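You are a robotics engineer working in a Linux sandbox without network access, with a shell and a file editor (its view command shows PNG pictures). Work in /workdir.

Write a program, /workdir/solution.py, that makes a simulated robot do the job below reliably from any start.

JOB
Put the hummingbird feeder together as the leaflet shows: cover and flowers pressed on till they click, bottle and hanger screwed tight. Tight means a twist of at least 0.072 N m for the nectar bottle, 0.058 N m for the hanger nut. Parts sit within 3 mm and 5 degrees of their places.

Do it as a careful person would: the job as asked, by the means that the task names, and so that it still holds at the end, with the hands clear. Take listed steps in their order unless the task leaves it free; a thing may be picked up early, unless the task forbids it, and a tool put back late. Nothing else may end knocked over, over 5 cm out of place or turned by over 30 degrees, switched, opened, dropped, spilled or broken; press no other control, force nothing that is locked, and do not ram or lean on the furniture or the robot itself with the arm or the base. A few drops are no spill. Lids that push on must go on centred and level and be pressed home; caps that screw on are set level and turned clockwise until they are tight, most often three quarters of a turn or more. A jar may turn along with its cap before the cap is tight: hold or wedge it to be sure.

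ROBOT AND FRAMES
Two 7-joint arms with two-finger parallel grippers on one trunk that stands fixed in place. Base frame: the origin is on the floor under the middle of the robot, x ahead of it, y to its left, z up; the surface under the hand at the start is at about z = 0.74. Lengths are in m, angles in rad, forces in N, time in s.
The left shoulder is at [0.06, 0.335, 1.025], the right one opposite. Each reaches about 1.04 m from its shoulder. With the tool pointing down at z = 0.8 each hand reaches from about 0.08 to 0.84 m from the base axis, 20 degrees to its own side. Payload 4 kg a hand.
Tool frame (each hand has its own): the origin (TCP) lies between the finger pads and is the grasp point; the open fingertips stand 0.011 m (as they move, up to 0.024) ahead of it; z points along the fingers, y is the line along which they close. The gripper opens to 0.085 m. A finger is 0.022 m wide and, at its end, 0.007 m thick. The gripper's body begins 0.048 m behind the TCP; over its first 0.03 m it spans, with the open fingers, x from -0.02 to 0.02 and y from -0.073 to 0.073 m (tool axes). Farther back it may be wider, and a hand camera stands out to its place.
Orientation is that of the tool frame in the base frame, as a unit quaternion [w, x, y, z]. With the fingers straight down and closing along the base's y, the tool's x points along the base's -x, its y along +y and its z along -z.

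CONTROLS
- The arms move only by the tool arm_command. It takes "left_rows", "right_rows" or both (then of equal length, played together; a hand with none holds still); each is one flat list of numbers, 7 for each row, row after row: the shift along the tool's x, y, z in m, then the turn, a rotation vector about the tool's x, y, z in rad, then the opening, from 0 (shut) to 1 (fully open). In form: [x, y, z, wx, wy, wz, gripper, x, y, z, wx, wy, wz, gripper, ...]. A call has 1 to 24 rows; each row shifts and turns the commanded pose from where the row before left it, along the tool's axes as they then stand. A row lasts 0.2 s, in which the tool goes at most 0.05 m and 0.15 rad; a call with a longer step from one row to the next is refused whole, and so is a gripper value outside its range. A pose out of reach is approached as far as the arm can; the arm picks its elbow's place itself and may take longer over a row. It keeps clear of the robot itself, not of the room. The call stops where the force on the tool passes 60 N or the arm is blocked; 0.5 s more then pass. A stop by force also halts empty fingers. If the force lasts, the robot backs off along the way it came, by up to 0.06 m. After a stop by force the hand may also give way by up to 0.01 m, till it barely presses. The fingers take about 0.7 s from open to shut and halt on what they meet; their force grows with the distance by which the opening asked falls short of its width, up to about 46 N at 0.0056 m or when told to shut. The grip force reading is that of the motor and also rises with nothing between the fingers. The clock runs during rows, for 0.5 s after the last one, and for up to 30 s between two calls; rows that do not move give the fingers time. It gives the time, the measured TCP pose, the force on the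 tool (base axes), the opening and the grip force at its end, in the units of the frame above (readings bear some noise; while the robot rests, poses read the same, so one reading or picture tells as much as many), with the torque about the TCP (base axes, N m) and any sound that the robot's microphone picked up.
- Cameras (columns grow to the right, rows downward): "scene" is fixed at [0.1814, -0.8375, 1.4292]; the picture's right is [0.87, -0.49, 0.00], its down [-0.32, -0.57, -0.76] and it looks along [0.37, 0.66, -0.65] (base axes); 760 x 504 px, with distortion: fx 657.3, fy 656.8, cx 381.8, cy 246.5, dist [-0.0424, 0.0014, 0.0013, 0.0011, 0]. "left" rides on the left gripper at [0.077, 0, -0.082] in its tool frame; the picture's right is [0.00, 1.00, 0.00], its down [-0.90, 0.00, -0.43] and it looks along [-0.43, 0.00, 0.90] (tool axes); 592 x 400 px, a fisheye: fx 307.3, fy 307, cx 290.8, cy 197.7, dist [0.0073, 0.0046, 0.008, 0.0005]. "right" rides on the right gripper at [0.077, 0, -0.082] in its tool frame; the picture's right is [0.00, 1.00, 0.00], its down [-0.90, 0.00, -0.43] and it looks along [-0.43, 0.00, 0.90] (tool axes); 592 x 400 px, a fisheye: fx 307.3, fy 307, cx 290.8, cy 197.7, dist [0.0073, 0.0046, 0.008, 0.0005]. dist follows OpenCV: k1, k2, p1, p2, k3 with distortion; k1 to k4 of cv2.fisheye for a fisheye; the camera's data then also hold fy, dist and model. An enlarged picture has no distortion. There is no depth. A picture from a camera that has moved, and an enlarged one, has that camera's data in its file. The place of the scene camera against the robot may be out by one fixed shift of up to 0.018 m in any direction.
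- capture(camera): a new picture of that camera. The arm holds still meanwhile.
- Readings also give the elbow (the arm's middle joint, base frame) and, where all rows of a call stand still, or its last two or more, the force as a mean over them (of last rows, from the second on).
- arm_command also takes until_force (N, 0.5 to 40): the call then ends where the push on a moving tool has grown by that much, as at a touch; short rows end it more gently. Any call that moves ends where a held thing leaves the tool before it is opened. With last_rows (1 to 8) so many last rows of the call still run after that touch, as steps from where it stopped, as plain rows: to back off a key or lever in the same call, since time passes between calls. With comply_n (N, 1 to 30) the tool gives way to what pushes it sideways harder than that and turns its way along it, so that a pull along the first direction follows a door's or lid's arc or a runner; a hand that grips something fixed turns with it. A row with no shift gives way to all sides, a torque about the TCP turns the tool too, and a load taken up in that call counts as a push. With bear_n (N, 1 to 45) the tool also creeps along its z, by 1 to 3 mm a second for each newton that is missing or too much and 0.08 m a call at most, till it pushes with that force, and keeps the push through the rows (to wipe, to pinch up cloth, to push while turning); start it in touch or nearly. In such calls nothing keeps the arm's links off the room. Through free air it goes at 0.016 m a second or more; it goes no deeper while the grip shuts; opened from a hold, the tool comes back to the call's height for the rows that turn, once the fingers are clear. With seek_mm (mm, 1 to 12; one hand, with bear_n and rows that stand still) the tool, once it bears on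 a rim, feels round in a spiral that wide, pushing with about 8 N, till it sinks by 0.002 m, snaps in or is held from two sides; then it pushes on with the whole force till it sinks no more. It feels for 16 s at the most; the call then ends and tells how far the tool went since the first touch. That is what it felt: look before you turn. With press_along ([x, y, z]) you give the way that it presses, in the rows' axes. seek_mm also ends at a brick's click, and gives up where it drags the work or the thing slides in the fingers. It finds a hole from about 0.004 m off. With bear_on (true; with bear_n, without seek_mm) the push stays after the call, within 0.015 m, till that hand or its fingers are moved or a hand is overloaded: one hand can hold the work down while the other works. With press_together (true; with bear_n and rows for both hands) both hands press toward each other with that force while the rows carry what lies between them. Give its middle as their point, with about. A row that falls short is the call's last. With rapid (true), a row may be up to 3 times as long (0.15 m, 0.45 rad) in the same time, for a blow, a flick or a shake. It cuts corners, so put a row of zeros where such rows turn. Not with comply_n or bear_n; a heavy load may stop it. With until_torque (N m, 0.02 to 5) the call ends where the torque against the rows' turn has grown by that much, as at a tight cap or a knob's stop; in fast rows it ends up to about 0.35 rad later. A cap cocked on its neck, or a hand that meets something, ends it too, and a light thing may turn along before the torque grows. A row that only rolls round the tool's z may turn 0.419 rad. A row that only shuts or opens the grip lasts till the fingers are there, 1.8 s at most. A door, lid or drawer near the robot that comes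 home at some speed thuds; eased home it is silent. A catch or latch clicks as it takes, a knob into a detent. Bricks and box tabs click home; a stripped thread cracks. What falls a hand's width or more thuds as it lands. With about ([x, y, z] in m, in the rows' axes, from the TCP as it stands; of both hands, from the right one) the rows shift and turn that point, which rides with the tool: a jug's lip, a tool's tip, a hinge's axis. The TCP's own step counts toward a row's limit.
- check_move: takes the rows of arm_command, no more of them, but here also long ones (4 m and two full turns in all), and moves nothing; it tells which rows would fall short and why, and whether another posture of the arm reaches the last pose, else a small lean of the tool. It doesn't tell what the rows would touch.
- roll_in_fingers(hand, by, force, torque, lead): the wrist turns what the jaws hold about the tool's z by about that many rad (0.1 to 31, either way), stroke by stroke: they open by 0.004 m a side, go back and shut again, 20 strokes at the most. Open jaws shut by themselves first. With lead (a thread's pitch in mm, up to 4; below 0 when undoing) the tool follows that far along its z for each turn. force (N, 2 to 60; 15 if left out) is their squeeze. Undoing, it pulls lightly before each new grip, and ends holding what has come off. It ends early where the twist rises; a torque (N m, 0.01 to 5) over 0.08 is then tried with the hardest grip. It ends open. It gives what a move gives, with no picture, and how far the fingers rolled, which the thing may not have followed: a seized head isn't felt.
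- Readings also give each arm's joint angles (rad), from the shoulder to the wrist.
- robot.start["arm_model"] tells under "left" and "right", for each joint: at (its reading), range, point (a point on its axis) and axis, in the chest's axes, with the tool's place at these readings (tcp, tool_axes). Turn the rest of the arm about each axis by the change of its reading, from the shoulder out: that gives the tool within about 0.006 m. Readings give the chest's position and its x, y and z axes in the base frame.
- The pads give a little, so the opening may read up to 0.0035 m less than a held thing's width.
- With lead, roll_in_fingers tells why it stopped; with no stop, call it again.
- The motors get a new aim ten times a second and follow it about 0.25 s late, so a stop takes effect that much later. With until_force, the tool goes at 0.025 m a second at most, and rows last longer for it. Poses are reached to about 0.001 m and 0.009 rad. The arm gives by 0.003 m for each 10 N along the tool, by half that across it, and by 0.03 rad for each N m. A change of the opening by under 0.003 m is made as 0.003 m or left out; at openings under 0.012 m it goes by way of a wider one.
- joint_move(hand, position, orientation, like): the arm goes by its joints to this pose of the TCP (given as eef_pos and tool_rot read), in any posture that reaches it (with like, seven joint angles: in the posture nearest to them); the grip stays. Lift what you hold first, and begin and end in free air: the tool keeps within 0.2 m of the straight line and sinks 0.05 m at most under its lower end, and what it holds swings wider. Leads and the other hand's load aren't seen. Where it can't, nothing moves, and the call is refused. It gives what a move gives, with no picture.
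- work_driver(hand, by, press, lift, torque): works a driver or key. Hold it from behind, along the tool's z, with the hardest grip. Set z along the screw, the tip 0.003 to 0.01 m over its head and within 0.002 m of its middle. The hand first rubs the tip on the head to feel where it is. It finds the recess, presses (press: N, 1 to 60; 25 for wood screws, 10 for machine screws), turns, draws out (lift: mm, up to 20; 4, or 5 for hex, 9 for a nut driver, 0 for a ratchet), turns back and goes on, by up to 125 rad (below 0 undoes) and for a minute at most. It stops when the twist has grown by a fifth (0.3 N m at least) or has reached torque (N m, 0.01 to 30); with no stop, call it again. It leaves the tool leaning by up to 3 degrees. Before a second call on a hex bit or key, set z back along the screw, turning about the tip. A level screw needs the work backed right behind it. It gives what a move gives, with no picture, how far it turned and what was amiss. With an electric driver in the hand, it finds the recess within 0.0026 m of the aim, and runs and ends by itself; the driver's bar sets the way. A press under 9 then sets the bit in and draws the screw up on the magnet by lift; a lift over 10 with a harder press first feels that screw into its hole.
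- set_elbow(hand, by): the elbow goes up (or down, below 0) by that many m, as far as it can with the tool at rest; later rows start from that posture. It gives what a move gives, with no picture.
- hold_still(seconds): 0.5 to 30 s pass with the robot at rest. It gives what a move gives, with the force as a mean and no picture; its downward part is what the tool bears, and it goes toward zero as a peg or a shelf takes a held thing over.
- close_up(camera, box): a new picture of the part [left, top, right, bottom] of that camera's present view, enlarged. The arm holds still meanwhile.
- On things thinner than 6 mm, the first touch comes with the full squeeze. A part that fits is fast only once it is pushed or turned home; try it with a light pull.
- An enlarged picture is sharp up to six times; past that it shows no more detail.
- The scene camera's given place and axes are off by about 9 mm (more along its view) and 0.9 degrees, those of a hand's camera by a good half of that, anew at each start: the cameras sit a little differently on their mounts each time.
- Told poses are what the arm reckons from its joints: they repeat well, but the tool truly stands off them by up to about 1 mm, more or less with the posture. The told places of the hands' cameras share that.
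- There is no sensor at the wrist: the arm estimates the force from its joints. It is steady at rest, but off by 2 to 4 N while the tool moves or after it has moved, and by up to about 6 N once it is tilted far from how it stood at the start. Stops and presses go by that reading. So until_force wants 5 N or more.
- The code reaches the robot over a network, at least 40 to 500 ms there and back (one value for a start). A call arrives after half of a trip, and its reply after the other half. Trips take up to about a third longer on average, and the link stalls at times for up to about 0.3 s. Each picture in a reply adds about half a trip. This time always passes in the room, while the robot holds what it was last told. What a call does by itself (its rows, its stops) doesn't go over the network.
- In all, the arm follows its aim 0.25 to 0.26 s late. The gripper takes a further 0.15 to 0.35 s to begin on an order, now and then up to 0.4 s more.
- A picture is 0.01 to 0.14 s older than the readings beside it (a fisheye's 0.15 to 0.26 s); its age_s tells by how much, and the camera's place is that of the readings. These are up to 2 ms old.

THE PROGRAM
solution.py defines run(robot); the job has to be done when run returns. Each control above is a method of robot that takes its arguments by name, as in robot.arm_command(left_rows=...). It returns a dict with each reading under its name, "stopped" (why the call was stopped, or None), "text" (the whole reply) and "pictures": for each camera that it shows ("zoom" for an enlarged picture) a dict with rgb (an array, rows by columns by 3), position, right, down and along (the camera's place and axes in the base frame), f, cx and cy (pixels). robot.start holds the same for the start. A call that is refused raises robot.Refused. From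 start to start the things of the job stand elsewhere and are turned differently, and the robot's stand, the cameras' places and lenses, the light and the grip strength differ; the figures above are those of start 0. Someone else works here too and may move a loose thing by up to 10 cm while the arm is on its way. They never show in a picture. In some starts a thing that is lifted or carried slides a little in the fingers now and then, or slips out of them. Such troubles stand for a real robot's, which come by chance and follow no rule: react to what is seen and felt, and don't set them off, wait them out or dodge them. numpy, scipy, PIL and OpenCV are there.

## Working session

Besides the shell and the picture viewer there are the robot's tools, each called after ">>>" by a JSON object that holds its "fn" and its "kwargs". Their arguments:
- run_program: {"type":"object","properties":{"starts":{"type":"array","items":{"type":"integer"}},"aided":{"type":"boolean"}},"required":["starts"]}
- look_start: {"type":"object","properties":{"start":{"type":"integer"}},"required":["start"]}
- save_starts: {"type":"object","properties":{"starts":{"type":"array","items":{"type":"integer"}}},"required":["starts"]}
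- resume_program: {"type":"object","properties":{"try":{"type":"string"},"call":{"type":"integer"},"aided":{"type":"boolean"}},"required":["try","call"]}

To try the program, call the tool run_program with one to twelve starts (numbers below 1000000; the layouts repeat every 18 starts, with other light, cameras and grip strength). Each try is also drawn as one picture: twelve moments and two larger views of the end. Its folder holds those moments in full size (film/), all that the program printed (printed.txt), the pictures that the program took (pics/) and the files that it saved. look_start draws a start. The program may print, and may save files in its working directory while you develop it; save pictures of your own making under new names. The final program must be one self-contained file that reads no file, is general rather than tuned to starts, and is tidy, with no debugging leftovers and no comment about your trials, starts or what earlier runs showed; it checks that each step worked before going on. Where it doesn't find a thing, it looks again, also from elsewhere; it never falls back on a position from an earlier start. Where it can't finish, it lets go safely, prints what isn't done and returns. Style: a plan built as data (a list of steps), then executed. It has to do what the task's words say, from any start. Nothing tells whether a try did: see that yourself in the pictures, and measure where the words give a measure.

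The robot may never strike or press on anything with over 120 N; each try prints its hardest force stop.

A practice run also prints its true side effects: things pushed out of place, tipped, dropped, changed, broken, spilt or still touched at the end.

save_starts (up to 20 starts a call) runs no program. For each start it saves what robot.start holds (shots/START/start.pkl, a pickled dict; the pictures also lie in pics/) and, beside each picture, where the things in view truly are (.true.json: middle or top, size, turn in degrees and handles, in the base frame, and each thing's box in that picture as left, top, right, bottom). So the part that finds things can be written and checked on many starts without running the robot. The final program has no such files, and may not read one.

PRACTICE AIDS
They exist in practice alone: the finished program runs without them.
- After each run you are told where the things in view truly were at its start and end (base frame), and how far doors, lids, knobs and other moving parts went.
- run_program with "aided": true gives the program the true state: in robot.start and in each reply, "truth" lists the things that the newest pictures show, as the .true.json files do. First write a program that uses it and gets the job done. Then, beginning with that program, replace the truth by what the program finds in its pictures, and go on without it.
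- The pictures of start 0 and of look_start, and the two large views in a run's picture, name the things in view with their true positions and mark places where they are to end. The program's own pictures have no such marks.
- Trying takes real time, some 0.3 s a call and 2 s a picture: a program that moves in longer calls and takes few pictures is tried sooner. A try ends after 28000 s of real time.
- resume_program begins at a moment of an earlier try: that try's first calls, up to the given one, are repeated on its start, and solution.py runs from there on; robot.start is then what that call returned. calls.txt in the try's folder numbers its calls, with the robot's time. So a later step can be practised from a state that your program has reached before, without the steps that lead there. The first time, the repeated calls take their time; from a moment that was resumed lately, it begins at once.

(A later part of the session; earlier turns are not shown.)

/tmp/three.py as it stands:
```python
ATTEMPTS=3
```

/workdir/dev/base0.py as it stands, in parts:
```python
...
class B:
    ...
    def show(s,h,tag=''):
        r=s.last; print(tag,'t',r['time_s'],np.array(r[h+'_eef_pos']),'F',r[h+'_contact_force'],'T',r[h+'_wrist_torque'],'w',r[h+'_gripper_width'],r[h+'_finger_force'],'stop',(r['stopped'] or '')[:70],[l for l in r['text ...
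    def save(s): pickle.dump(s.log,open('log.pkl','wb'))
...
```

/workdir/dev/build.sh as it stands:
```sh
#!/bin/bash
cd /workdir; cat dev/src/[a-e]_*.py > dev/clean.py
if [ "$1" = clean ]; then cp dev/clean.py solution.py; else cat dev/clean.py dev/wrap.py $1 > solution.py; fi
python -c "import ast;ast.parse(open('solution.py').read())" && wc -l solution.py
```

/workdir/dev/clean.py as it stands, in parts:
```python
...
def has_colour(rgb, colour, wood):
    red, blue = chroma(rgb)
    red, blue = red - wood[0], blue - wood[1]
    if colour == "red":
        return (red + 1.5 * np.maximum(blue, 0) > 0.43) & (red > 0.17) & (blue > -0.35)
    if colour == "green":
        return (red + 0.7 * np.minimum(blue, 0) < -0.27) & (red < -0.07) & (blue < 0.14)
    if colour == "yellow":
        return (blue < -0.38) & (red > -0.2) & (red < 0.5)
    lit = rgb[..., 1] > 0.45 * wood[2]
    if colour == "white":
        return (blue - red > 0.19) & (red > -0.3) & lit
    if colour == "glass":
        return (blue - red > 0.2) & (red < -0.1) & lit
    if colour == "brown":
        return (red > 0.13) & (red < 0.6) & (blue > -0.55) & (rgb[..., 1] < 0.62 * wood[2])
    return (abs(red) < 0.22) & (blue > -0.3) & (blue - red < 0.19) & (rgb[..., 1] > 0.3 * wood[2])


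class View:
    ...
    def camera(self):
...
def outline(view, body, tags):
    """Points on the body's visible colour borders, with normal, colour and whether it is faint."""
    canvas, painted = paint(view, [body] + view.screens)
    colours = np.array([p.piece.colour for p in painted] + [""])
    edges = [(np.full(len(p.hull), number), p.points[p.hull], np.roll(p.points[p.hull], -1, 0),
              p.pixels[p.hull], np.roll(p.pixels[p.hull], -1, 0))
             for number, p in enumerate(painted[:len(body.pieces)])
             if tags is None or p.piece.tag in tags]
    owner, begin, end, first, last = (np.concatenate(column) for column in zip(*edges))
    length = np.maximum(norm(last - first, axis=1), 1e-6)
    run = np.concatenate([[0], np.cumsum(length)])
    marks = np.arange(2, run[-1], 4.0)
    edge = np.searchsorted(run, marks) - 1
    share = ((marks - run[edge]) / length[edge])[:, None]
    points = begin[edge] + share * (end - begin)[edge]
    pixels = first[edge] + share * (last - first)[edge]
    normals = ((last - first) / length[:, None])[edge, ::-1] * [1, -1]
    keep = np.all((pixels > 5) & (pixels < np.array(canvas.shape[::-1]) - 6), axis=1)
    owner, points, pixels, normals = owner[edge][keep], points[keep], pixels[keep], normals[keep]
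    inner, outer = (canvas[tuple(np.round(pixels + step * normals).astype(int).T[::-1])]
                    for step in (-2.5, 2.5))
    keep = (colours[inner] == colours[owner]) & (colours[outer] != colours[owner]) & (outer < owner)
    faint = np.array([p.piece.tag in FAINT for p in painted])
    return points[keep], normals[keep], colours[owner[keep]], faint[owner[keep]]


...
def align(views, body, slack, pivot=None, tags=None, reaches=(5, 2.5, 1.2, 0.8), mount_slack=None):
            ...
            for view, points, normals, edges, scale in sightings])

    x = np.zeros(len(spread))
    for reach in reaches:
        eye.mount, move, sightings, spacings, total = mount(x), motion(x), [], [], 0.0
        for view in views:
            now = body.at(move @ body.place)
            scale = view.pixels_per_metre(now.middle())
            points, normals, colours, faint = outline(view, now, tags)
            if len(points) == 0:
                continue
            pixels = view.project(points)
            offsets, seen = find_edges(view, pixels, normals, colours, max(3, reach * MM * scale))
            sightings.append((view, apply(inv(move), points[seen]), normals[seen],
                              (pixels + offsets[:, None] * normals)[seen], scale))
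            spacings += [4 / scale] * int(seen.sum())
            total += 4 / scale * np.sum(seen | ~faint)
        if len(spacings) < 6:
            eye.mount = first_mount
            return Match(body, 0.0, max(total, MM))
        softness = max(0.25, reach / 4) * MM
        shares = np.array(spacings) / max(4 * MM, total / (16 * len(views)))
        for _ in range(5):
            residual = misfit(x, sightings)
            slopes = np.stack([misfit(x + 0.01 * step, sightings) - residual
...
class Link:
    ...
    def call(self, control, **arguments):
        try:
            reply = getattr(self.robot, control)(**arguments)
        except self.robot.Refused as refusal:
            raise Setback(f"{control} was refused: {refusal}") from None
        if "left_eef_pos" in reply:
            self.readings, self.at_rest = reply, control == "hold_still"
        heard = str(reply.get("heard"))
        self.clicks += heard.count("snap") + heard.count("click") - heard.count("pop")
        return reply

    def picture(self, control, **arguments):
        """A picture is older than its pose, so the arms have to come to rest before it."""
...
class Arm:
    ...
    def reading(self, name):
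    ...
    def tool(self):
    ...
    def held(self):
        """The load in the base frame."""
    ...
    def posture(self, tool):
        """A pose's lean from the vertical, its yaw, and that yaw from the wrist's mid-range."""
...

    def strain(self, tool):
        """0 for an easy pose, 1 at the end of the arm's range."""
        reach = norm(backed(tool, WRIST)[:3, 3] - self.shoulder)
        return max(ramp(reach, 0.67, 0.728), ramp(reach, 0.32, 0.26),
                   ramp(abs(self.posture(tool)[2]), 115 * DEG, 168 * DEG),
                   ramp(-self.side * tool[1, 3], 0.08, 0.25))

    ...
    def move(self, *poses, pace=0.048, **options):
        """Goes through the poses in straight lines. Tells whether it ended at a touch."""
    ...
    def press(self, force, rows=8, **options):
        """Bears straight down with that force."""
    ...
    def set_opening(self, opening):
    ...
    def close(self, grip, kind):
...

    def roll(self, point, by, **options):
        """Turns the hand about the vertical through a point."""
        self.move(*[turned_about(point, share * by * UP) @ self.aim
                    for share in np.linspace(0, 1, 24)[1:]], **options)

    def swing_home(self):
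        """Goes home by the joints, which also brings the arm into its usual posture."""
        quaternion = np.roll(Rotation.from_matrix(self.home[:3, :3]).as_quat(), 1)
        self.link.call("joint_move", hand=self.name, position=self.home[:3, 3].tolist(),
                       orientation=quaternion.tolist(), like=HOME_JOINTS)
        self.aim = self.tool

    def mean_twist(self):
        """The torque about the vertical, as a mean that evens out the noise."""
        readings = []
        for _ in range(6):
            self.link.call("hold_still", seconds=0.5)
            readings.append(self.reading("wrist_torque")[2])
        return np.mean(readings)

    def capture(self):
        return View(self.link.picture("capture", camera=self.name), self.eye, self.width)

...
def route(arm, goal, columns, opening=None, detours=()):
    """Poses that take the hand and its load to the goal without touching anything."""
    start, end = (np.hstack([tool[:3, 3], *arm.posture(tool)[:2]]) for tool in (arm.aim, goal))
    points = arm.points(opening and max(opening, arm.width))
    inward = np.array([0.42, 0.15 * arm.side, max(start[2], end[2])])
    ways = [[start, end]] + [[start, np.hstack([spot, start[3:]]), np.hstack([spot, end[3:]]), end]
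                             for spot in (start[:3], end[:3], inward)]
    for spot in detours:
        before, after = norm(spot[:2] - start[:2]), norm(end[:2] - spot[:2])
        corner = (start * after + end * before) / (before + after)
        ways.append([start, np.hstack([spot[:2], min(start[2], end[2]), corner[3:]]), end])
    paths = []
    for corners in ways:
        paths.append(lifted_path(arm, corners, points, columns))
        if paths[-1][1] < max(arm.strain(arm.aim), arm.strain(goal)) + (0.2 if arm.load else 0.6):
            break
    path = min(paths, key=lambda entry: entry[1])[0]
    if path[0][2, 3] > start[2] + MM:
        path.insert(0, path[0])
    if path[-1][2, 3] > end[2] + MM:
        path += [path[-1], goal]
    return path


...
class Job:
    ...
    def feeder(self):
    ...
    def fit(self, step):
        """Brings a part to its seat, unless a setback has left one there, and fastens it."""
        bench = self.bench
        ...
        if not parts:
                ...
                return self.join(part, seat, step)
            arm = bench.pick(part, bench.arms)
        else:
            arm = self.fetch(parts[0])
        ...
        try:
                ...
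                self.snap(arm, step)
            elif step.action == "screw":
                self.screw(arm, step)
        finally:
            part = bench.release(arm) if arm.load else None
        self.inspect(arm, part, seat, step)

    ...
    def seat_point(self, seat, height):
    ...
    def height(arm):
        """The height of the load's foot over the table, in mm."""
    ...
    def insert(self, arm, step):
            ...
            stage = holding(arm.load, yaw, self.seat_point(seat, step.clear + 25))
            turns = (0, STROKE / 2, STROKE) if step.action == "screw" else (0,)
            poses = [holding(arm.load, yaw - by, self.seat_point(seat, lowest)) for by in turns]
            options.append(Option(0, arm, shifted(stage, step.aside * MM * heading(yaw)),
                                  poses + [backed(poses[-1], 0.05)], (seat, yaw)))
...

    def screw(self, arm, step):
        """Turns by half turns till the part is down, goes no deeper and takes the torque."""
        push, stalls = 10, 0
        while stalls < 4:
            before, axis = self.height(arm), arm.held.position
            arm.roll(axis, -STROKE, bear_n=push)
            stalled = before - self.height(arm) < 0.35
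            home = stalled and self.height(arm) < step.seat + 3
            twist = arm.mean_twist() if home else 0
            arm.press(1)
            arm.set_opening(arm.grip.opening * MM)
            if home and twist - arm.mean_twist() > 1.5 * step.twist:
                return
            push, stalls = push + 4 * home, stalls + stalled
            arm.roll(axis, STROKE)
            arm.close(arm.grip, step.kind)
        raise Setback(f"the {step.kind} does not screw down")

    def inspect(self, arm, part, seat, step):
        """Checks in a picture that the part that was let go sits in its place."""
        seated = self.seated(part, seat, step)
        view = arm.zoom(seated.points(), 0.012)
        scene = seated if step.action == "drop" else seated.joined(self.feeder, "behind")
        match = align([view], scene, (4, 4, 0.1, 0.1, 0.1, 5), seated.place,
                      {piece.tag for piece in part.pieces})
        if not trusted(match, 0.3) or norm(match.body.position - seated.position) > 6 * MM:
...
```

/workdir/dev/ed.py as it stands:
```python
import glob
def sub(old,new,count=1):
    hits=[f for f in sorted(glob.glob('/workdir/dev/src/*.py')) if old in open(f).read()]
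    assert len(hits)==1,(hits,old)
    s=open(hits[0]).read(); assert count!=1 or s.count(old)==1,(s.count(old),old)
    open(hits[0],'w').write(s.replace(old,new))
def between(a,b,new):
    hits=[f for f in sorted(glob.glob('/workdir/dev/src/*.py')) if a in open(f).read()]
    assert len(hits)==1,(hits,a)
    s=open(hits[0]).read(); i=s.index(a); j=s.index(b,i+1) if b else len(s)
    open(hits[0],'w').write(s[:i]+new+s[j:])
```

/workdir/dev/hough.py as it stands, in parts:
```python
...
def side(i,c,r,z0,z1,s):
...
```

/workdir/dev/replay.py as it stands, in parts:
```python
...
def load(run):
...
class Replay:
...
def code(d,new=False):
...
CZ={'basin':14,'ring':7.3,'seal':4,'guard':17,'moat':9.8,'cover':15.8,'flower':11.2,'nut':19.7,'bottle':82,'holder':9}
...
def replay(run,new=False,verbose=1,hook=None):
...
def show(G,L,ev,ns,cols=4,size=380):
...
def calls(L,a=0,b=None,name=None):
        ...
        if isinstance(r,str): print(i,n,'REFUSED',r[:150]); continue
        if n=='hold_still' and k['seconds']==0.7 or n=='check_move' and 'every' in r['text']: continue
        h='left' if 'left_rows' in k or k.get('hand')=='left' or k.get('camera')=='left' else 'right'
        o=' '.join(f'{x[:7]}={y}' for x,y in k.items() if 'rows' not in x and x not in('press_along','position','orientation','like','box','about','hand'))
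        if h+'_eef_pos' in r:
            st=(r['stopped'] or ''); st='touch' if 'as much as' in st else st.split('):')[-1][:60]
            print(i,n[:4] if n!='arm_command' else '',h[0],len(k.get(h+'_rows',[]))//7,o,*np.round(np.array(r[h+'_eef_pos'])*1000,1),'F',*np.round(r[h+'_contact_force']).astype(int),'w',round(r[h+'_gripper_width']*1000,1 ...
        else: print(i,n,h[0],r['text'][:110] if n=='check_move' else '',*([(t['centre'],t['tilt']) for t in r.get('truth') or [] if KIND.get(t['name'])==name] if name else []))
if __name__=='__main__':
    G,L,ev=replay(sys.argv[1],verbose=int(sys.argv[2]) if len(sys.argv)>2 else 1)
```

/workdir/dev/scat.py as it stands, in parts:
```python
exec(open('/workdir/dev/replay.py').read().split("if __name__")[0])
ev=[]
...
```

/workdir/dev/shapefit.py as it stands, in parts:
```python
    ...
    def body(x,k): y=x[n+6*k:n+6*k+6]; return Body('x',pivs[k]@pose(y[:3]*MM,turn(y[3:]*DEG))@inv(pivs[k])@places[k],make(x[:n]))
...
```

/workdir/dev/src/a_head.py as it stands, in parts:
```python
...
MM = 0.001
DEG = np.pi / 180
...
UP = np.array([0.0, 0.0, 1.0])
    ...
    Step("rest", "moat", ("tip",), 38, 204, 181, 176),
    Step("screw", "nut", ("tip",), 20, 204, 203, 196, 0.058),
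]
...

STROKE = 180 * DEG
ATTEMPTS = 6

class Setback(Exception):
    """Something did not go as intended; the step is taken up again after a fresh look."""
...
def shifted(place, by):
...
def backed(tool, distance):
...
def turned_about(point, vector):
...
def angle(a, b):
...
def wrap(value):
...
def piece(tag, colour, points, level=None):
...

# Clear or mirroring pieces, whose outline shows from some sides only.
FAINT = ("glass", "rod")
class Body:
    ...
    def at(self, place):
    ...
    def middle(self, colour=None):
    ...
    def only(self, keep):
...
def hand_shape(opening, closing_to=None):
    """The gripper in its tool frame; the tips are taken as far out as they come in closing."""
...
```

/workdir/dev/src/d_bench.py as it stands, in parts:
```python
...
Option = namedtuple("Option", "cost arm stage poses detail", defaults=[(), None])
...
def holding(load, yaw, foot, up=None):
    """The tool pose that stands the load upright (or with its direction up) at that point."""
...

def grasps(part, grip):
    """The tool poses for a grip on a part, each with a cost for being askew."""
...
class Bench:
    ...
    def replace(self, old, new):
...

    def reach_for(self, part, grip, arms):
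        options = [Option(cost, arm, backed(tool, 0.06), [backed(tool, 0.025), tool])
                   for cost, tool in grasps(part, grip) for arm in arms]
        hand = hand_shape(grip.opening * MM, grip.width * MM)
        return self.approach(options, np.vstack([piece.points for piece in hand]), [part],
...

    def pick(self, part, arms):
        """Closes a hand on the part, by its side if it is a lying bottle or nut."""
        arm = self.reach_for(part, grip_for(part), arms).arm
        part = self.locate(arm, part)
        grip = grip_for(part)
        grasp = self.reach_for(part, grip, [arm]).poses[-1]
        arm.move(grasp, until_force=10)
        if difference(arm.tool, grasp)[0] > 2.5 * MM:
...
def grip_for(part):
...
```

```bash
cd /workdir; cat > /tmp/a.py <<'E'
exec(open('/workdir/dev/replay.py').read().split("if __name__")[0])
G,L,ev=replay('026_start2',verbose=0)
def scr(a,b):
    acc=[]
    for i in range(a,b):
        n,k,r=L[i]
        if isinstance(r,str) or 'left_eef_pos' not in r: continue
        if n=='hold_still':
            acc.append((r['left_wrist_torque'][2],r['right_wrist_torque'][2],r['left_contact_force'][2],r['right_contact_force'][2])); continue
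        if len(acc)>2: print('   still',np.round(np.mean(acc,0),3),np.round(np.std(acc,0),3)[:2])
        acc=[]
        h='left' if 'left_rows' in k else 'right'
        print(i,h[0],len(k.get(h+'_rows',[]))//7,k.get('bear_n',''),k.get('until_force',''),k.get('seek_mm',''),*np.round(np.array(r[h+'_eef_pos'])*1000,1),'F',*np.round(r[h+'_contact_force']).astype(int),'T',r[h+'_wrist_torque'][2],'w',round(r[h+'_gripper_width']*1000,1),(r['stopped'] or '')[:30],r.get('heard',''))
scr(349,443); print(); scr(876,941)
show(G,L,ev,[442,575,751,771,794,806,875,940],4,420)
E
python /tmp/a.py | tail -130
```

```text
>>> [442] bottle: the bottle is not in its place
>>> [659] guard: no free way within reach
>>> [806] nut: the nut has shifted in the fingers
>>> [940] nut: the nut is not in its place
log ends
349 r 5    538.1 -6.9 934.4 F 0 1 -1 T 0.03 w 25.2  
350 r 1    539.3 -7.9 934.4 F -1 0 -1 T -0.04 w 25.2  
351 r 1    539.2 -7.8 934.5 F -1 0 -1 T -0.01 w 25.2  
352 r 5  6  539.2 -6.8 926.0 F 1 0 1 T 0.19 w 24.8 stopped in row 4 (right hand): 
353 r 23 10   538.2 -7.7 924.4 F 3 -2 9 T -0.01 w 24.8  
354 r 8 1   535.8 -7.1 924.2 F 2 -1 -2 T 0.03 w 24.8  
355 r 1    535.8 -7.1 924.3 F 2 -1 0 T 0.05 w 40.5  
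356 r 23    540.8 -6.5 924.6 F 0 -1 0 T 0.01 w 40.5  
357 r 1    540.6 -6.4 924.4 F 0 -1 0 T -0.02 w 24.8  
358 r 23 10   539.6 -8.2 922.6 F 2 -1 10 T 0.0 w 24.8  
359 r 8 1   537.8 -8.9 922.6 F 2 0 2 T 0.02 w 24.8  
360 r 1    537.7 -8.8 921.3 F 1 -1 -1 T -0.06 w 40.5  
361 r 23    539.1 -6.0 921.1 F 1 -1 -1 T -0.07 w 40.5  
362 r 1    539.2 -6.7 921.3 F 1 -1 -2 T 0.05 w 25.2  
363 r 23 10   534.5 -9.9 919.6 F 1 -3 8 T 0.08 w 25.2  
364 r 8 1   533.1 -9.0 919.5 F 2 -2 1 T 0.01 w 25.2  
365 r 1    531.7 -9.1 917.9 F 0 -1 0 T 0.01 w 39.9  
366 r 23    541.0 -6.8 917.9 F 0 -1 0 T 0.04 w 39.9  
367 r 1    541.4 -6.7 918.8 F 1 0 2 T -0.02 w 25.2  
368 r 23 10   536.7 -11.9 917.2 F 0 -4 10 T -0.05 w 25.2  
369 r 8 1   535.5 -10.5 917.1 F 1 -1 0 T 0.02 w 25.2  
370 r 1    535.7 -10.1 917.2 F 2 0 0 T 0.0 w 39.6  
371 r 23    542.5 -6.8 917.3 F 1 -2 0 T 0.03 w 39.9  
372 r 1    542.5 -6.6 917.7 F 2 -2 1 T 0.1 w 24.8  
373 r 23 10   537.2 -10.2 917.7 F 2 -2 9 T 0.27 w 24.8  
   still [ 0.178  0.133 -0.783  8.7  ] [0.004 0.052]
380 r 8 1   536.6 -10.9 917.4 F 1 -1 2 T 0.02 w 24.8  
381 r 1    536.3 -10.8 915.7 F 1 -1 0 T 0.03 w 40.5  
   still [ 0.18   0.043 -0.733 -0.45 ] [0.    0.011]
388 r 23    542.0 -6.5 916.5 F 0 -2 -1 T -0.04 w 40.5  
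389 r 1    542.1 -6.2 916.8 F 1 -2 1 T -0.02 w 24.8  
390 r 23 14   538.1 -7.9 916.8 F 0 -1 13 T 0.24 w 24.8  
   still [ 0.125  0.118 -0.583 13.217] [0.005 0.027]
397 r 8 1   536.5 -8.5 917.1 F 2 0 1 T 0.05 w 24.8  
398 r 1    536.0 -8.7 915.5 F 0 0 0 T 0.17 w 39.9  
   still [ 0.127  0.16  -0.633 -0.267] [0.005 0.012]
405 r 23    542.3 -7.9 915.0 F 0 0 -1 T -0.03 w 39.6  
406 r 1    542.5 -7.3 916.5 F 1 -1 2 T 0.06 w 24.8  
407 r 23 18   540.9 -9.2 916.8 F 3 0 20 T 0.28 w 24.8  
   still [ 0.098  0.075 -0.6   19.883] [0.004 0.067]
414 r 8 1   538.3 -9.6 916.7 F 2 -1 0 T 0.01 w 24.8  
415 r 1    538.3 -9.5 916.6 F 1 0 0 T 0.03 w 39.6  
   still [ 0.097 -0.027 -0.6   -0.617] [0.005 0.009]
422 r 23    541.8 -8.3 917.5 F 0 0 0 T 0.07 w 39.6  
423 r 1    542.1 -7.8 917.1 F 0 0 3 T 0.13 w 24.8  
424 r 23 22   539.8 -12.4 917.3 F 1 -2 22 T 0.38 w 24.8  
   still [ 0.21   0.172  0.583 21.5  ] [0.    0.069]
431 r 8 1   537.1 -13.3 917.4 F 2 0 1 T 0.03 w 24.8  
432 r 1    536.8 -13.6 915.9 F 1 0 -2 T 0.05 w 39.6  
   still [ 0.2    0.035  0.617 -1.617] [0.    0.008]
439 r 1    536.8 -13.6 916.1 F 1 0 -2 T 0.04 w 39.6  
440 r 2    535.4 -14.5 966.0 F 1 -1 0 T 0.0 w 39.6  

876 r 3    533.8 -10.9 992.9 F -1 0 0 T -0.05 w 4.8  
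877 r 1    533.6 -11.1 992.9 F 0 0 0 T 0.01 w 4.8  
878 r 1    534.0 -12.6 992.6 F 0 1 -1 T -0.02 w 4.8  
879 r 4  6  533.5 -11.2 983.1 F 0 0 0 T -0.04 w 4.8 stopped in row 4 (right hand): 
880 r 23 10   534.6 -10.8 982.4 F -1 -2 10 T 0.03 w 4.8  
881 r 8 1   534.8 -10.8 982.5 F 0 0 1 T 0.01 w 4.8  
882 r 1    534.8 -10.8 982.4 F 1 -1 0 T 0.04 w 38.1  
883 r 23    532.6 -11.7 982.6 F 0 -1 0 T 0.12 w 38.1  
884 r 1    532.6 -11.2 982.6 F 1 0 0 T 0.09 w 4.8  
885 r 23 10   534.9 -11.1 981.9 F 0 -4 10 T 0.09 w 4.8  
886 r 8 1   533.7 -9.9 981.9 F 2 -2 3 T 0.07 w 4.8  
887 r 1    533.6 -9.9 981.8 F 1 -1 -1 T 0.07 w 38.1  
888 r 23    531.0 -10.3 980.2 F 1 0 0 T -0.12 w 38.1  
889 r 1    531.0 -10.4 979.9 F 1 1 0 T -0.03 w 4.8  
890 r 23 10   532.1 -11.0 979.4 F 2 -1 9 T -0.09 w 4.8  
891 r 8 1   529.6 -9.8 979.5 F 2 0 1 T 0.05 w 4.8  
892 r 1    530.1 -8.7 978.2 F 0 0 0 T 0.07 w 38.1  
893 r 23    530.1 -11.9 977.5 F 1 -1 0 T 0.09 w 38.1  
894 r 1    530.2 -11.6 977.9 F 1 -1 0 T 0.04 w 4.8  
895 r 23 10   528.1 -7.5 977.4 F -3 1 11 T 0.0 w 4.8  
896 r 8 1   528.2 -10.1 977.3 F 0 0 0 T -0.04 w 4.8  
897 r 1    528.2 -10.1 977.3 F 0 0 0 T -0.03 w 38.1  
898 r 23    532.6 -13.7 977.6 F 2 0 -2 T -0.06 w 38.1  
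899 r 1    532.5 -13.5 977.3 F 2 0 -2 T -0.08 w 4.8  
900 r 23 10   530.8 -8.2 977.0 F 0 1 11 T 0.05 w 4.8  
   still [-0.04   0.037  0.05  10.3  ] [0.    0.009]
907 r 8 1   531.4 -10.9 977.3 F 0 -1 0 T 0.03 w 4.8  
908 r 1    531.4 -10.8 977.3 F 1 -1 0 T 0.02 w 38.1  
   still [-0.038  0.023  0.067 -0.5  ] [0.004 0.005]
915 r 23    532.2 -14.5 977.0 F 0 0 -1 T -0.05 w 38.1  
916 r 1    532.1 -14.5 976.4 F 0 0 0 T 0.04 w 4.8  
917 r 23 14   532.1 -13.0 975.7 F -2 -2 14 T 0.02 w 4.8  
918 r 8 1   531.8 -12.9 975.7 F 2 0 2 T -0.01 w 4.8  
919 r 1    531.6 -12.9 974.7 F 1 0 -1 T 0.05 w 38.1  
920 r 23    531.0 -13.9 974.6 F 1 1 0 T -0.02 w 38.1  
921 r 1    531.1 -13.7 975.6 F 2 1 2 T -0.08 w 4.8  
922 r 23 14   531.5 -10.9 975.6 F 0 -2 15 T 0.25 w 5.3  
   still [ 0.085  0.105 -0.217 14.317] [0.005 0.033]
929 r 8 1   530.5 -11.6 975.6 F 1 -1 0 T -0.07 w 4.8  
930 r 1    530.1 -11.4 975.2 F 0 0 0 T -0.01 w 38.1  
   still [ 0.082  0.015 -0.2   -0.35 ] [0.004 0.01 ]
937 r 1    530.1 -11.4 975.2 F 0 -1 0 T 0.01 w 38.1  
938 r 2    528.5 -10.6 1025.3 F 1 0 -1 T 0.02 w 38.1  
```

View /tmp/m.png

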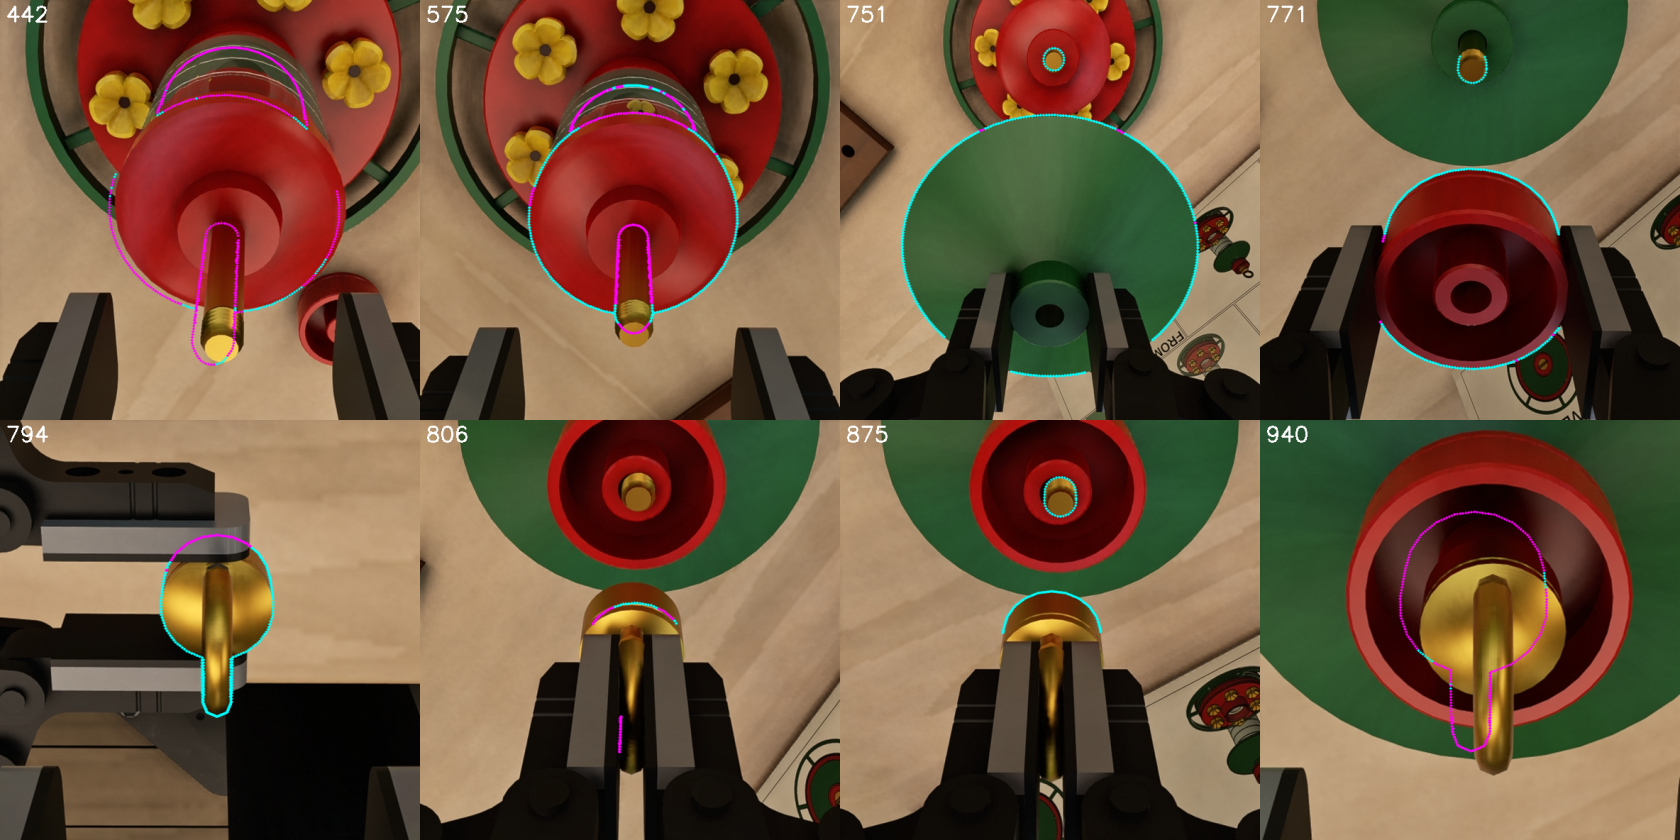

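```bash
cd /workdir; cat > /tmp/a.py <<'E'
exec(open('/workdir/dev/replay.py').read().split("if __name__")[0])
G,L,ev=replay('026_start2',verbose=0)
for a in (373,390,407,424,900,922):
    print(a,[L[i][2]['right_wrist_torque'][2] for i in range(a-2,a+15)])
calls(L,628,662)
# colours
import itertools
def col(n,pts):
    v=[v for e in ev for v in e['views'] if v.n==n][0]
    out=[]
    for x,y in pts:
        c=v.rgb[int(y*592/420),int(x*592/420)]; r,b=G['chroma'](c); out.append(f"({r-v.eye.wood[0]:.2f},{b-v.eye.wood[1]:.2f},{c[1]/v.eye.wood[2]:.2f})")
    print(n,*out)
col(806,[(212,168),(212,176),(180,185),(240,185),(212,195),(218,78),(218,60)])
col(875,[(212,178),(212,186),(180,195),(240,195),(220,85),(220,62)])
col(575,[(214,335),(214,315),(200,325),(228,325),(214,305)])
col(442,[(222,348),(222,322),(206,335),(238,335)])
col(940,[(200,200),(260,200),(232,250),(232,320),(200,135),(232,110),(180,240)])
col(771,[(212,72),(212,55),(201,65),(223,65)])
E
python /tmp/a.py | tail -60 | cut -c1-230
```

```text
>>> [442] bottle: the bottle is not in its place
>>> [659] guard: no free way within reach
>>> [806] nut: the nut has shifted in the fingers
>>> [940] nut: the nut is not in its place
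log ends
373 [0.03, 0.1, 0.27, 0.21, 0.17, 0.16, 0.12, 0.08, 0.06, 0.02, 0.03, 0.04, 0.05, 0.03, 0.06, 0.03, 0.05]
390 [-0.04, -0.02, 0.24, 0.17, 0.13, 0.11, 0.11, 0.11, 0.08, 0.05, 0.17, 0.17, 0.15, 0.15, 0.15, 0.18, 0.16]
407 [-0.03, 0.06, 0.28, 0.19, 0.12, 0.09, 0.03, 0.03, -0.01, 0.01, 0.03, -0.03, -0.04, -0.03, -0.01, -0.03, -0.02]
424 [0.07, 0.13, 0.38, 0.28, 0.23, 0.19, 0.13, 0.12, 0.08, 0.03, 0.05, 0.04, 0.04, 0.03, 0.02, 0.04, 0.04]
900 [-0.06, -0.08, 0.05, 0.04, 0.04, 0.04, 0.03, 0.05, 0.02, 0.03, 0.02, 0.03, 0.02, 0.02, 0.03, 0.02, 0.02]
922 [-0.02, -0.08, 0.25, 0.17, 0.12, 0.1, 0.09, 0.08, 0.07, -0.07, -0.01, 0.01, 0.03, 0.0, 0.02, 0.01, 0.02]
629 close_up r 
630 check_move r right hand would fall short: row 3 (row 3: joint 7 at its end (1 is at the shoulder); short by 0.001 m and 0.1
631 check_move r right hand would fall short: row 3, 4, 5 (row 3: joint 7 at its end (1 is at the shoulder); short by 0.001 m a
632 check_move r right hand would fall short: row 3, 4, 5, 6, 7 (row 3: joint 7 at its end (1 is at the shoulder); short by 0.0
633 check_move r right hand would fall short: row 3, 4, 5, 6, 7, 8, 9 (row 3: joint 7 at its end (1 is at the shoulder); short 
634 check_move r right hand would fall short: row 3, 4, 5, 6, 7, 8, 9, 10, 11 (row 3: joint 7 at its end (1 is at the shoulder)
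635 check_move r right hand would fall short: row 3, 4, 5, 6, 7, 8, 9, 10, 11, 12, 13 (row 3: joint 7 at its end (1 is at the s
636 check_move r right hand would fall short: row 2, 3, 4, 5, 6, 7, 8, 9, 10 (row 2: joint 7 at its end (1 is at the shoulder);
637 check_move r right hand would fall short: row 2, 3, 4, 5, 6, 7, 8, 9, 10 (row 2: joint 7 at its end (1 is at the shoulder);
638 check_move r right hand would fall short: row 2, 3, 4, 5, 6, 7, 8, 9, 10, 11 (row 2: joint 7 at its end (1 is at the should
639 check_move r right hand would fall short: row 2, 3, 4, 5, 6, 7, 8, 9, 10, 11, 12 (row 2: joint 7 at its end (1 is at the sh
641  r 2  589.7 -389.1 847.9 F 1 -1 0 w 43.2  
642  r 2 until_f=10 588.8 -389.7 788.7 F -1 -1 1 w 43.2  
643  r 1  589.0 -389.4 788.9 F 0 0 0 w 25.2  
644 check_move r right hand would fall short: row 3, 4, 5, 6, 7, 8, 9, 10 (row 3: joint 7 at its end (1 is at the shoulder); sh
645 check_move r right hand would fall short: row 3, 4, 5, 6, 7, 8, 9, 10 (row 3: joint 7 at its end (1 is at the shoulder); sh
646 check_move r right hand would fall short: row 4, 5, 6, 7, 8, 9, 10, 11, 12, 13, 14 (row 4: joint 7 at its end (1 is at the 
647 check_move r right hand would fall short: row 3, 4, 5, 6, 7, 8, 9, 10 (row 3: joint 7 at its end (1 is at the shoulder); sh
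648 check_move r right hand would fall short: row 4, 5, 6, 7, 8, 9, 10, 11, 12, 13, 14 (row 4: joint 7 at its end (1 is at the 
649 check_move r right hand would fall short: row 4, 5, 6, 7, 8, 9, 10, 11, 12, 13, 14 (row 4: joint 7 at its end (1 is at the 
650 check_move r right hand would fall short: row 2, 3, 4, 5, 6, 7, 8, 9, 10 (row 2: joint 7 at its end (1 is at the shoulder);
651 check_move r right hand would fall short: row 3, 4, 5, 6, 7, 8, 9, 10, 11 (row 3: joint 7 at its end (1 is at the shoulder)
652 check_move r right hand would fall short: row 2, 3, 4, 5, 6, 7, 8, 9, 10, 11, 12, 13 (row 2: joint 7 at its end (1 is at th
653 check_move r right hand would fall short: row 3, 4, 5, 6, 7, 8, 9, 10, 11, 12, 13, 14 (row 3: joint 7 at its end (1 is at t
654 check_move r right hand would fall short: row 3, 4, 5, 6, 7, 8, 9, 10, 11, 12, 13, 14, 15 (row 3: joint 7 at its end (1 is 
655 check_move r right hand would fall short: row 2, 3, 4, 5, 6, 7, 8, 9, 10, 11, 12, 13, 14, 15 (row 2: joint 7 at its end (1 
656 check_move r right hand would fall short: row 3, 4, 5, 6, 7, 8, 9, 10 (row 3: joint 7 at its end (1 is at the shoulder); sh
657 check_move r right hand would fall short: row 3, 4, 5, 6, 7, 8, 9, 10, 11, 12, 13, 14, 15, 16 (row 3: joint 7 at its end (1
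658 check_move r right hand would fall short: row 2, 3, 4, 5, 6, 7, 8, 9, 10 (row 2: joint 7 at its end (1 is at the shoulder);
659 check_move r right hand would fall short: row 5, 6, 7, 8, 9, 10 (row 5: joint 7 at its end (1 is at the shoulder); short by
660  l 1  381.7 459.6 1060.3 F 2 -1 0 w 85.2  
661 check_move r right hand would fall short: row 6 (row 6: joint 7 at its end (1 is at the shoulder); short by 0.021 m and 0.0
806 (0.75,-1.05,0.26) (0.73,-1.13,0.26) (0.30,-1.04,0.42) (0.43,-1.14,0.33) (0.06,-0.78,1.23) (0.23,-0.93,0.62) (0.13,-0.77,0.99)
875 (0.73,-1.04,0.24) (0.72,-1.10,0.24) (0.31,-1.03,0.41) (0.38,-1.08,0.31) (0.19,-0.94,0.58) (0.18,-0.93,0.73)
575 (0.18,-0.89,0.80) (0.04,-0.87,0.61) (0.26,-1.06,0.22) (0.21,-1.22,0.40) (0.02,-0.66,0.91)
442 (0.01,-0.65,1.37) (0.03,-0.65,0.95) (0.29,-1.13,0.28) (0.30,-1.09,0.20)
940 (0.17,-0.96,0.57) (0.21,-0.95,0.72) (-0.00,-0.58,1.10) (0.14,-0.84,0.92) (1.66,0.02,0.03) (1.39,0.20,0.00) (0.16,-0.84,0.88)
771 (0.29,-1.08,0.39) (0.16,-0.90,0.57) (0.27,-1.32,0.30) (0.23,-1.12,0.36)
```

```bash
cd /workdir; cat > /tmp/a.py <<'E'
exec(open('/workdir/dev/replay.py').read().split("if __name__")[0])
d,L=load('026_start2'); G=code(d)
print([ (j['range']) for j in L[0][2]['arm_model']['right']['joints']] if 'joints' in L[0][2]['arm_model']['right'] else L[0][2]['arm_model']['right'].keys())
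link=G['Link'](Replay(L)); arms={n:G['Arm'](link,n) for n in('left','right')}
for i in list(range(560,580))+list(range(608,644))+list(range(660,680)):
    n,k,r=L[i]
    if isinstance(r,dict) and 'left_eef_pos' in r and n!='hold_still':
        h='left' if 'left_rows' in k or k.get('hand')=='left' else 'right'
        link.readings=r; a=arms[h]; p=a.posture(a.tool)
        print(i,n[:5],h[0],len(k.get(h+'_rows',[]))//7,np.round(a.tool[:3,3],3),'lean %.0f yaw %.0f twist %.0f'%(np.degrees(np.linalg.norm(p[0])),np.degrees(p[1]),np.degrees(p[2])),np.round(r[h+'_joint angles'],2))
    elif n=='check_move' and i in(616,617,618,619,620,621,622,623,624,625,626,627): print(i,r['text'][:120])
E
python /tmp/a.py | cut -c1-200
```

```text
dict_keys(['at', 'range', 'point', 'axis', 'slides', 'tcp', 'tool_axes'])
565 arm_c r 7 [0.48  0.001 1.04 ] lean 0 yaw -15 twist 110 [ 0.29  0.68 -0.81  1.1   0.48  1.54  1.9 ]
569 arm_c r 17 [ 0.534 -0.015  1.059] lean 0 yaw -135 twist -6 [ 0.45  0.67 -0.31  0.89  0.19  1.6   0.09]
573 arm_c r 4 [ 0.534 -0.011  0.978] lean 0 yaw -133 twist -4 [ 0.43  0.71 -0.35  1.08  0.23  1.39  0.08]
577 arm_c r 2 [ 0.538 -0.009  0.977] lean 3 yaw -133 twist -5 [ 0.45  0.76 -0.34  1.    0.23  1.47  0.09]
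578 arm_c r 2 [ 0.536 -0.011  0.918] lean 3 yaw -133 twist -5 [ 0.44  0.79 -0.33  1.13  0.24  1.31  0.07]
579 arm_c r 1 [ 0.536 -0.011  0.918] lean 3 yaw -133 twist -5 [ 0.44  0.79 -0.33  1.13  0.24  1.31  0.07]
612 arm_c r 1 [ 0.525 -0.02   0.918] lean 3 yaw 47 twist 176 [ 0.86  0.69  0.49  1.35 -0.35  1.13 -2.65]
613 arm_c r 2 [ 0.523 -0.022  0.968] lean 3 yaw 47 twist 176 [ 0.86  0.64  0.51  1.28 -0.32  1.26 -2.67]
616 right hand would fall short: row 8, 9, 10 (row 8: joint 7 at its end (1 is at the shoulder); short by 0.029 m and 0.14 r
617 right hand would fall short: row 8, 9, 10, 11 (row 8: joint 6, 7 at its end (1 is at the shoulder); short by 0.037 m and
618 right hand would fall short: row 8, 9, 10, 11, 12 (row 8: joint 6, 7 at its end (1 is at the shoulder); short by 0.044 m
619 right hand would fall short: row 7, 8, 9, 10, 11, 12, 13 (row 7: joint 6, 7 at its end (1 is at the shoulder); short by 
620 right hand would fall short: row 7, 8, 9, 10, 11, 12, 13, 14 (row 7: joint 6, 7 at its end (1 is at the shoulder); short
621 right hand would fall short: row 7, 8, 9, 10, 11, 12, 13, 14, 15 (row 7: joint 6, 7 at its end (1 is at the shoulder); s
622 right hand would fall short: row 7, 8, 9, 10, 11, 12, 13, 14, 15, 16 (row 7: joint 6, 7 at its end (1 is at the shoulder
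623 right hand would fall short: row 5, 6, 7, 8, 9, 10, 11, 12 (row 5: joint 6, 7 at its end (1 is at the shoulder); short b
624 right hand would fall short: row 5, 6, 7, 8, 9, 10, 11, 12, 13 (row 5: joint 6, 7 at its end (1 is at the shoulder); sho
625 right hand would fall short: row 4, 5, 6, 7, 8, 9, 10, 11, 12, 13 (row 4: joint 6, 7 at its end (1 is at the shoulder); 
626 every row is in reach
627 arm_c r 14 [ 0.59  -0.391  0.847] lean 0 yaw -45 twist 124 [ 0.51  1.06  1.3   1.51 -1.04  1.37 -3.06]
641 arm_c r 2 [ 0.59  -0.389  0.848] lean 0 yaw -45 twist 124 [ 0.51  1.06  1.3   1.51 -1.04  1.36 -3.06]
642 arm_c r 2 [ 0.589 -0.39   0.789] lean 0 yaw -45 twist 124 [ 0.5   1.15  1.25  1.54 -1.11  1.29 -3.02]
643 arm_c r 1 [ 0.589 -0.389  0.789] lean 0 yaw -45 twist 124 [ 0.5   1.15  1.25  1.54 -1.11  1.29 -3.02]
660 arm_c l 1 [0.382 0.46  1.06 ] lean 0 yaw 90 twist -95 [-0.85  0.13 -0.52  1.7   0.07  1.34  1.89]
672 arm_c r 7 [ 0.579 -0.2    0.814] lean 0 yaw -30 twist 118 [ 0.9   1.26  1.5   1.52 -1.26  1.52 -3.06]
673 arm_c r 9 [ 0.58  -0.2    0.789] lean 0 yaw -30 twist 118 [ 0.89  1.29  1.46  1.53 -1.28  1.48 -3.05]
674 arm_c r 1 [ 0.58  -0.2    0.789] lean 0 yaw -30 twist 118 [ 0.89  1.29  1.46  1.53 -1.29  1.48 -3.05]
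675 arm_c r 2 [ 0.579 -0.2    0.839] lean 0 yaw -30 twist 118 [ 0.9   1.26  1.58  1.5  -1.26  1.6  -3.06]
676 arm_c r 11 [ 0.379 -0.46   1.061] lean 0 yaw -89 twist 95 [ 0.47  1.05  2.26  1.74 -0.86  2.05 -3.05]
677 joint l 0 [0.381 0.46  1.06 ] lean 0 yaw 90 twist -94 [-0.94  0.14 -0.63  1.7   0.08  1.34  1.87]
678 joint r 0 [ 0.38 -0.46  1.06] lean 0 yaw -90 twist 94 [-0.96  0.13 -0.65  1.7   0.08  1.33  1.87]
```

```bash
cd /workdir; cat > /tmp/e.py <<'E'
exec(open('/workdir/dev/ed.py').read())
sub('''        return (blue < -0.38) & (red > -0.2) & (red < 0.5)''','''        return (blue < -0.38) & (red > -0.2) & (red < np.maximum(0.5, -blue))''')
sub('''# Clear or mirroring pieces, whose outline shows from some sides only.''','''# Clear or mirroring pieces, whose outline shows only from the side.''')
sub('''    """Points on the body's visible colour borders, with normal, colour and whether it is faint."""
''','''    """Points on the body's visible colour borders, with their normals in the picture."""
    end_on = abs(np.cos(angle(body.axis, view.camera[:3, 3] - body.middle()))) > 0.7
''')
sub('''             if tags is None or p.piece.tag in tags]
''','''             if (tags is None or p.piece.tag in tags) and not (end_on and p.piece.tag in FAINT)]
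''')
sub('''    faint = np.array([p.piece.tag in FAINT for p in painted])
    return points[keep], normals[keep], colours[owner[keep]], faint[owner[keep]]
''','''    return points[keep], normals[keep], colours[owner[keep]]
''')
sub('''            points, normals, colours, faint = outline(view, now, tags)''','''            points, normals, colours = outline(view, now, tags)''')
sub('''            total += 4 / scale * np.sum(seen | ~faint)''','''            total += 4 / scale * len(points)''')
# wrist winding
sub('''    def strain(self, tool):''','''    def winding(self):
        """The whole turn, if any, by which the wrist is wound past what its pose tells."""
        by_joint = -self.side * self.reading("joint angles")[6] - self.posture(self.aim)[2]
        return by_joint - wrap(by_joint)

    def strain(self, tool):''')
sub('''    points = arm.points(opening and max(opening, arm.width))
''','''    start[6] += arm.winding()
    points = arm.points(opening and max(opening, arm.width))
''')
between('''    def roll(self, point, by, **options):''','''    def swing_home(self):''','')
between('''    def mean_twist(self):''','''    def capture(self):''','''    def twist(self):
        """The torque that ebbs away while the hand rests: it has turned at least that hard."""
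        first = self.reading("wrist_torque")[2]
        self.link.call("hold_still", seconds=3)
        self.link.call("hold_still", seconds=0.5)
        return first - self.reading("wrist_torque")[2]

''')
sub('''def grasps(part, grip):''','''def stroke(tool, axis, count):
    """Poses along a clockwise half turn about the vertical through a point."""
    return [turned_about(axis, -by * UP) @ tool for by in np.linspace(0, np.pi, count)]


def grasps(part, grip):''')
sub('''STROKE = 180 * DEG
''','')
between('''    def reach_for(self, part, grip, arms):''','''        hand = hand_shape(grip.opening''','''    def reach_for(self, part, grip, arms, to_screw):
        options = [Option(cost, arm, backed(tool, 0.06),
                          [backed(tool, 0.025), *stroke(tool, part.position, 5 if to_screw else 1)])
                   for cost, tool in grasps(part, grip) for arm in arms]
''')
sub('''    def pick(self, part, arms):''','''    def pick(self, part, arms, to_screw=False):''')
sub('''self.reach_for(part, grip_for(part), arms).arm''','''self.reach_for(part, grip_for(part), arms, to_screw).arm''')
sub('''self.reach_for(part, grip, [arm]).poses[-1]''','''self.reach_for(part, grip, [arm], to_screw).poses[1]''')
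sub('''            arm = bench.pick(part, bench.arms)
        else:''','''            arm = bench.pick(part, bench.arms, step.action == "screw")
        else:''')
between('''            turns = (0, STROKE / 2''','''            options.append(Option(0, arm, shifted(stage''','''            point = self.seat_point(seat, lowest)
            poses = stroke(holding(arm.load, yaw, point), point, 5 if step.action == "screw" else 1)
''')
between('''    def screw(self, arm, step):''','''    def inspect(self''','''    def screw(self, arm, step):
        """Turns by half turns, bearing down on the feeder, till the part is down and tight."""
        arc, push, stalls = stroke(arm.aim, arm.held.position, 24), 10, 0
        for _ in range(14):
            before = self.height(arm)
            arm.move(*arc[1:], bear_n=push)
            sunk, home = before - self.height(arm), self.height(arm) < step.seat + 2.5
            tight = home and arm.twist() > 1.5 * step.twist
            arm.press(1)
            if tight:
                return
            if sunk < 0.25:
                push, stalls = push + 2, stalls + 1
            if stalls > 5:
                break
            arm.set_opening(arm.grip.opening * MM)
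            arc = [shifted(tool, -sunk * MM * UP) for tool in arc]
            arm.move(*arc[-2::-1])
            arm.close(arm.grip, step.kind)
        raise Setback(f"the {step.kind} does not screw down")

''')
sub('''        seated = self.seated(part, seat, step)
        view = arm.zoom''','''        if step.action == "screw":
            dragged = (part.position - self.feeder.position) * [1, 1, 0]
            self.bench.replace(self.feeder, self.feeder.at(shifted(self.feeder.place, dragged)))
        seated = self.seated(part, seat, step)
        view = arm.zoom''')
sub('''                      {piece.tag for piece in part.pieces})''','''                      {piece.tag for piece in part.pieces}, (8, 5, 2.5, 1.2, 0.8))''')
E
python /tmp/e.py; dev/build.sh /tmp/three.py
cat > /tmp/a.py <<'E'
exec(open('/workdir/dev/replay.py').read().split("if __name__")[0])
G,L,ev=replay('026_start2',verbose=0)
N=code('',True)
# redo recorded aligns with the new vision code
def conv(b): return N['Body'](b.kind,b.place,b.pieces)
for e in ev:
    if e['n'] in (61,327,337,348,575,615,751,771,794,806,875) and e['who'] in('measure','locate','inspect','examine'):
        v=e['views'][0]; sc=v.screens
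        if e['tags'] is None: v.screens=sc[:1]
        m=N['align']([v],conv(e['body']),e['slack'],e['pivot'],e['tags'],(9,5,2.5,1.2,0.8)); v.screens=sc
        print(e['n'],e['who'],e['kind'],'old %.0f/%.0f new %.0f/%.0f'%(e['m'].found*1e3,e['m'].missed*1e3,m.found*1e3,m.missed*1e3),'err',np.round(e['err']+(N['apply'](m.body.place,np.array([0,0,CZ[e['kind']]/1e3]))-N['apply'](e['m'].body.place,np.array([0,0,CZ[e['kind']]/1e3])))*1e3,1),'tilt %.1f'%np.degrees(m.body.tilt))
print(L[875-1][2]['right_eef_pos'],L[879][2]['right_eef_pos'],L[348-1][2]['right_eef_pos'],L[352][2]['right_eef_pos'])
E
python /tmp/a.py | tail -26
```

```text
1669 solution.py
>>> [940] nut: the nut is not in its place
log ends
61 examine bottle old 358/43 new 267/190 err [-2.2  5.1 -0.8] tilt 89.4
327 locate bottle old 453/42 new 453/90 err [-1.1  0.2 -0.4] tilt 89.2
337 locate bottle old 227/3 new 221/0 err [-0.1  0.3  0.4] tilt 0.5
337 locate bottle old 228/2 new 222/0 err [-0.1  0.3  0.3] tilt 0.5
348 measure bottle old 166/24 new 152/22 err [0.4 0.9 0.1] tilt 0.2
348 measure bottle old 168/25 new 154/18 err [0.4 1.  0.5] tilt 0.3
348 measure basin old 86/-0 new 86/-0 err [ 0.5 -0.1  0.3] tilt 0.1
575 locate bottle old 179/70 new 173/49 err [ 0.  -0.1  0.5] tilt 0.3
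575 locate bottle old 177/73 new 174/47 err [-0.1 -0.2  0.2] tilt 0.3
615 inspect bottle old 258/14 new 217/14 err [0.3 0.1 0. ] tilt 0.0
751 measure guard old 250/6 new 250/6 err [ 0.1 -0.   0.5] tilt 0.2
751 measure guard old 251/6 new 251/6 err [ 0.1 -0.   0.4] tilt 0.3
751 measure basin old 26/16 new 33/9 err [0.8 0.9 0.2] tilt 0.1
771 measure moat old 105/4 new 105/4 err [ 0.4 -0.5 -1.3] tilt 0.6
771 measure moat old 106/4 new 106/4 err [ 0.3 -0.5 -1.1] tilt 1.1
771 measure basin old 32/0 new 32/-0 err [ 0.9 -0.1  0.2] tilt 0.1
794 locate nut old 93/17 new 93/17 err [ 0.1 -0.3  0.2] tilt 1.6
794 locate nut old 94/18 new 94/18 err [ 0.5 -0.3  0.9] tilt 1.8
806 measure nut old 11/17 new 28/0 err [0.6 0.3 0.8] tilt 0.4
806 measure nut old 10/17 new 28/0 err [0.4 0.6 1.4] tilt 0.3
875 measure nut old 27/-0 new 27/0 err [ 1.1  0.2 -0.4] tilt 0.1
875 measure nut old 27/0 new 27/0 err [ 0.9  0.3 -0.1] tilt 0.1
875 measure basin old 41/2 new 42/1 err [1.  0.  0.1] tilt 0.1
[0.5508, -0.0225, 1.0123] [0.5335, -0.0112, 0.9831] [0.5612, -0.0451, 0.9544] [0.5392, -0.0068, 0.926]
```

```bash
cd /workdir; sed -i 's/20, 204, 203, 196, 0.058/20, 204, 202, 195.5, 0.058/' dev/src/a_head.py; dev/build.sh /tmp/three.py
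```

```text
1669 solution.py
```

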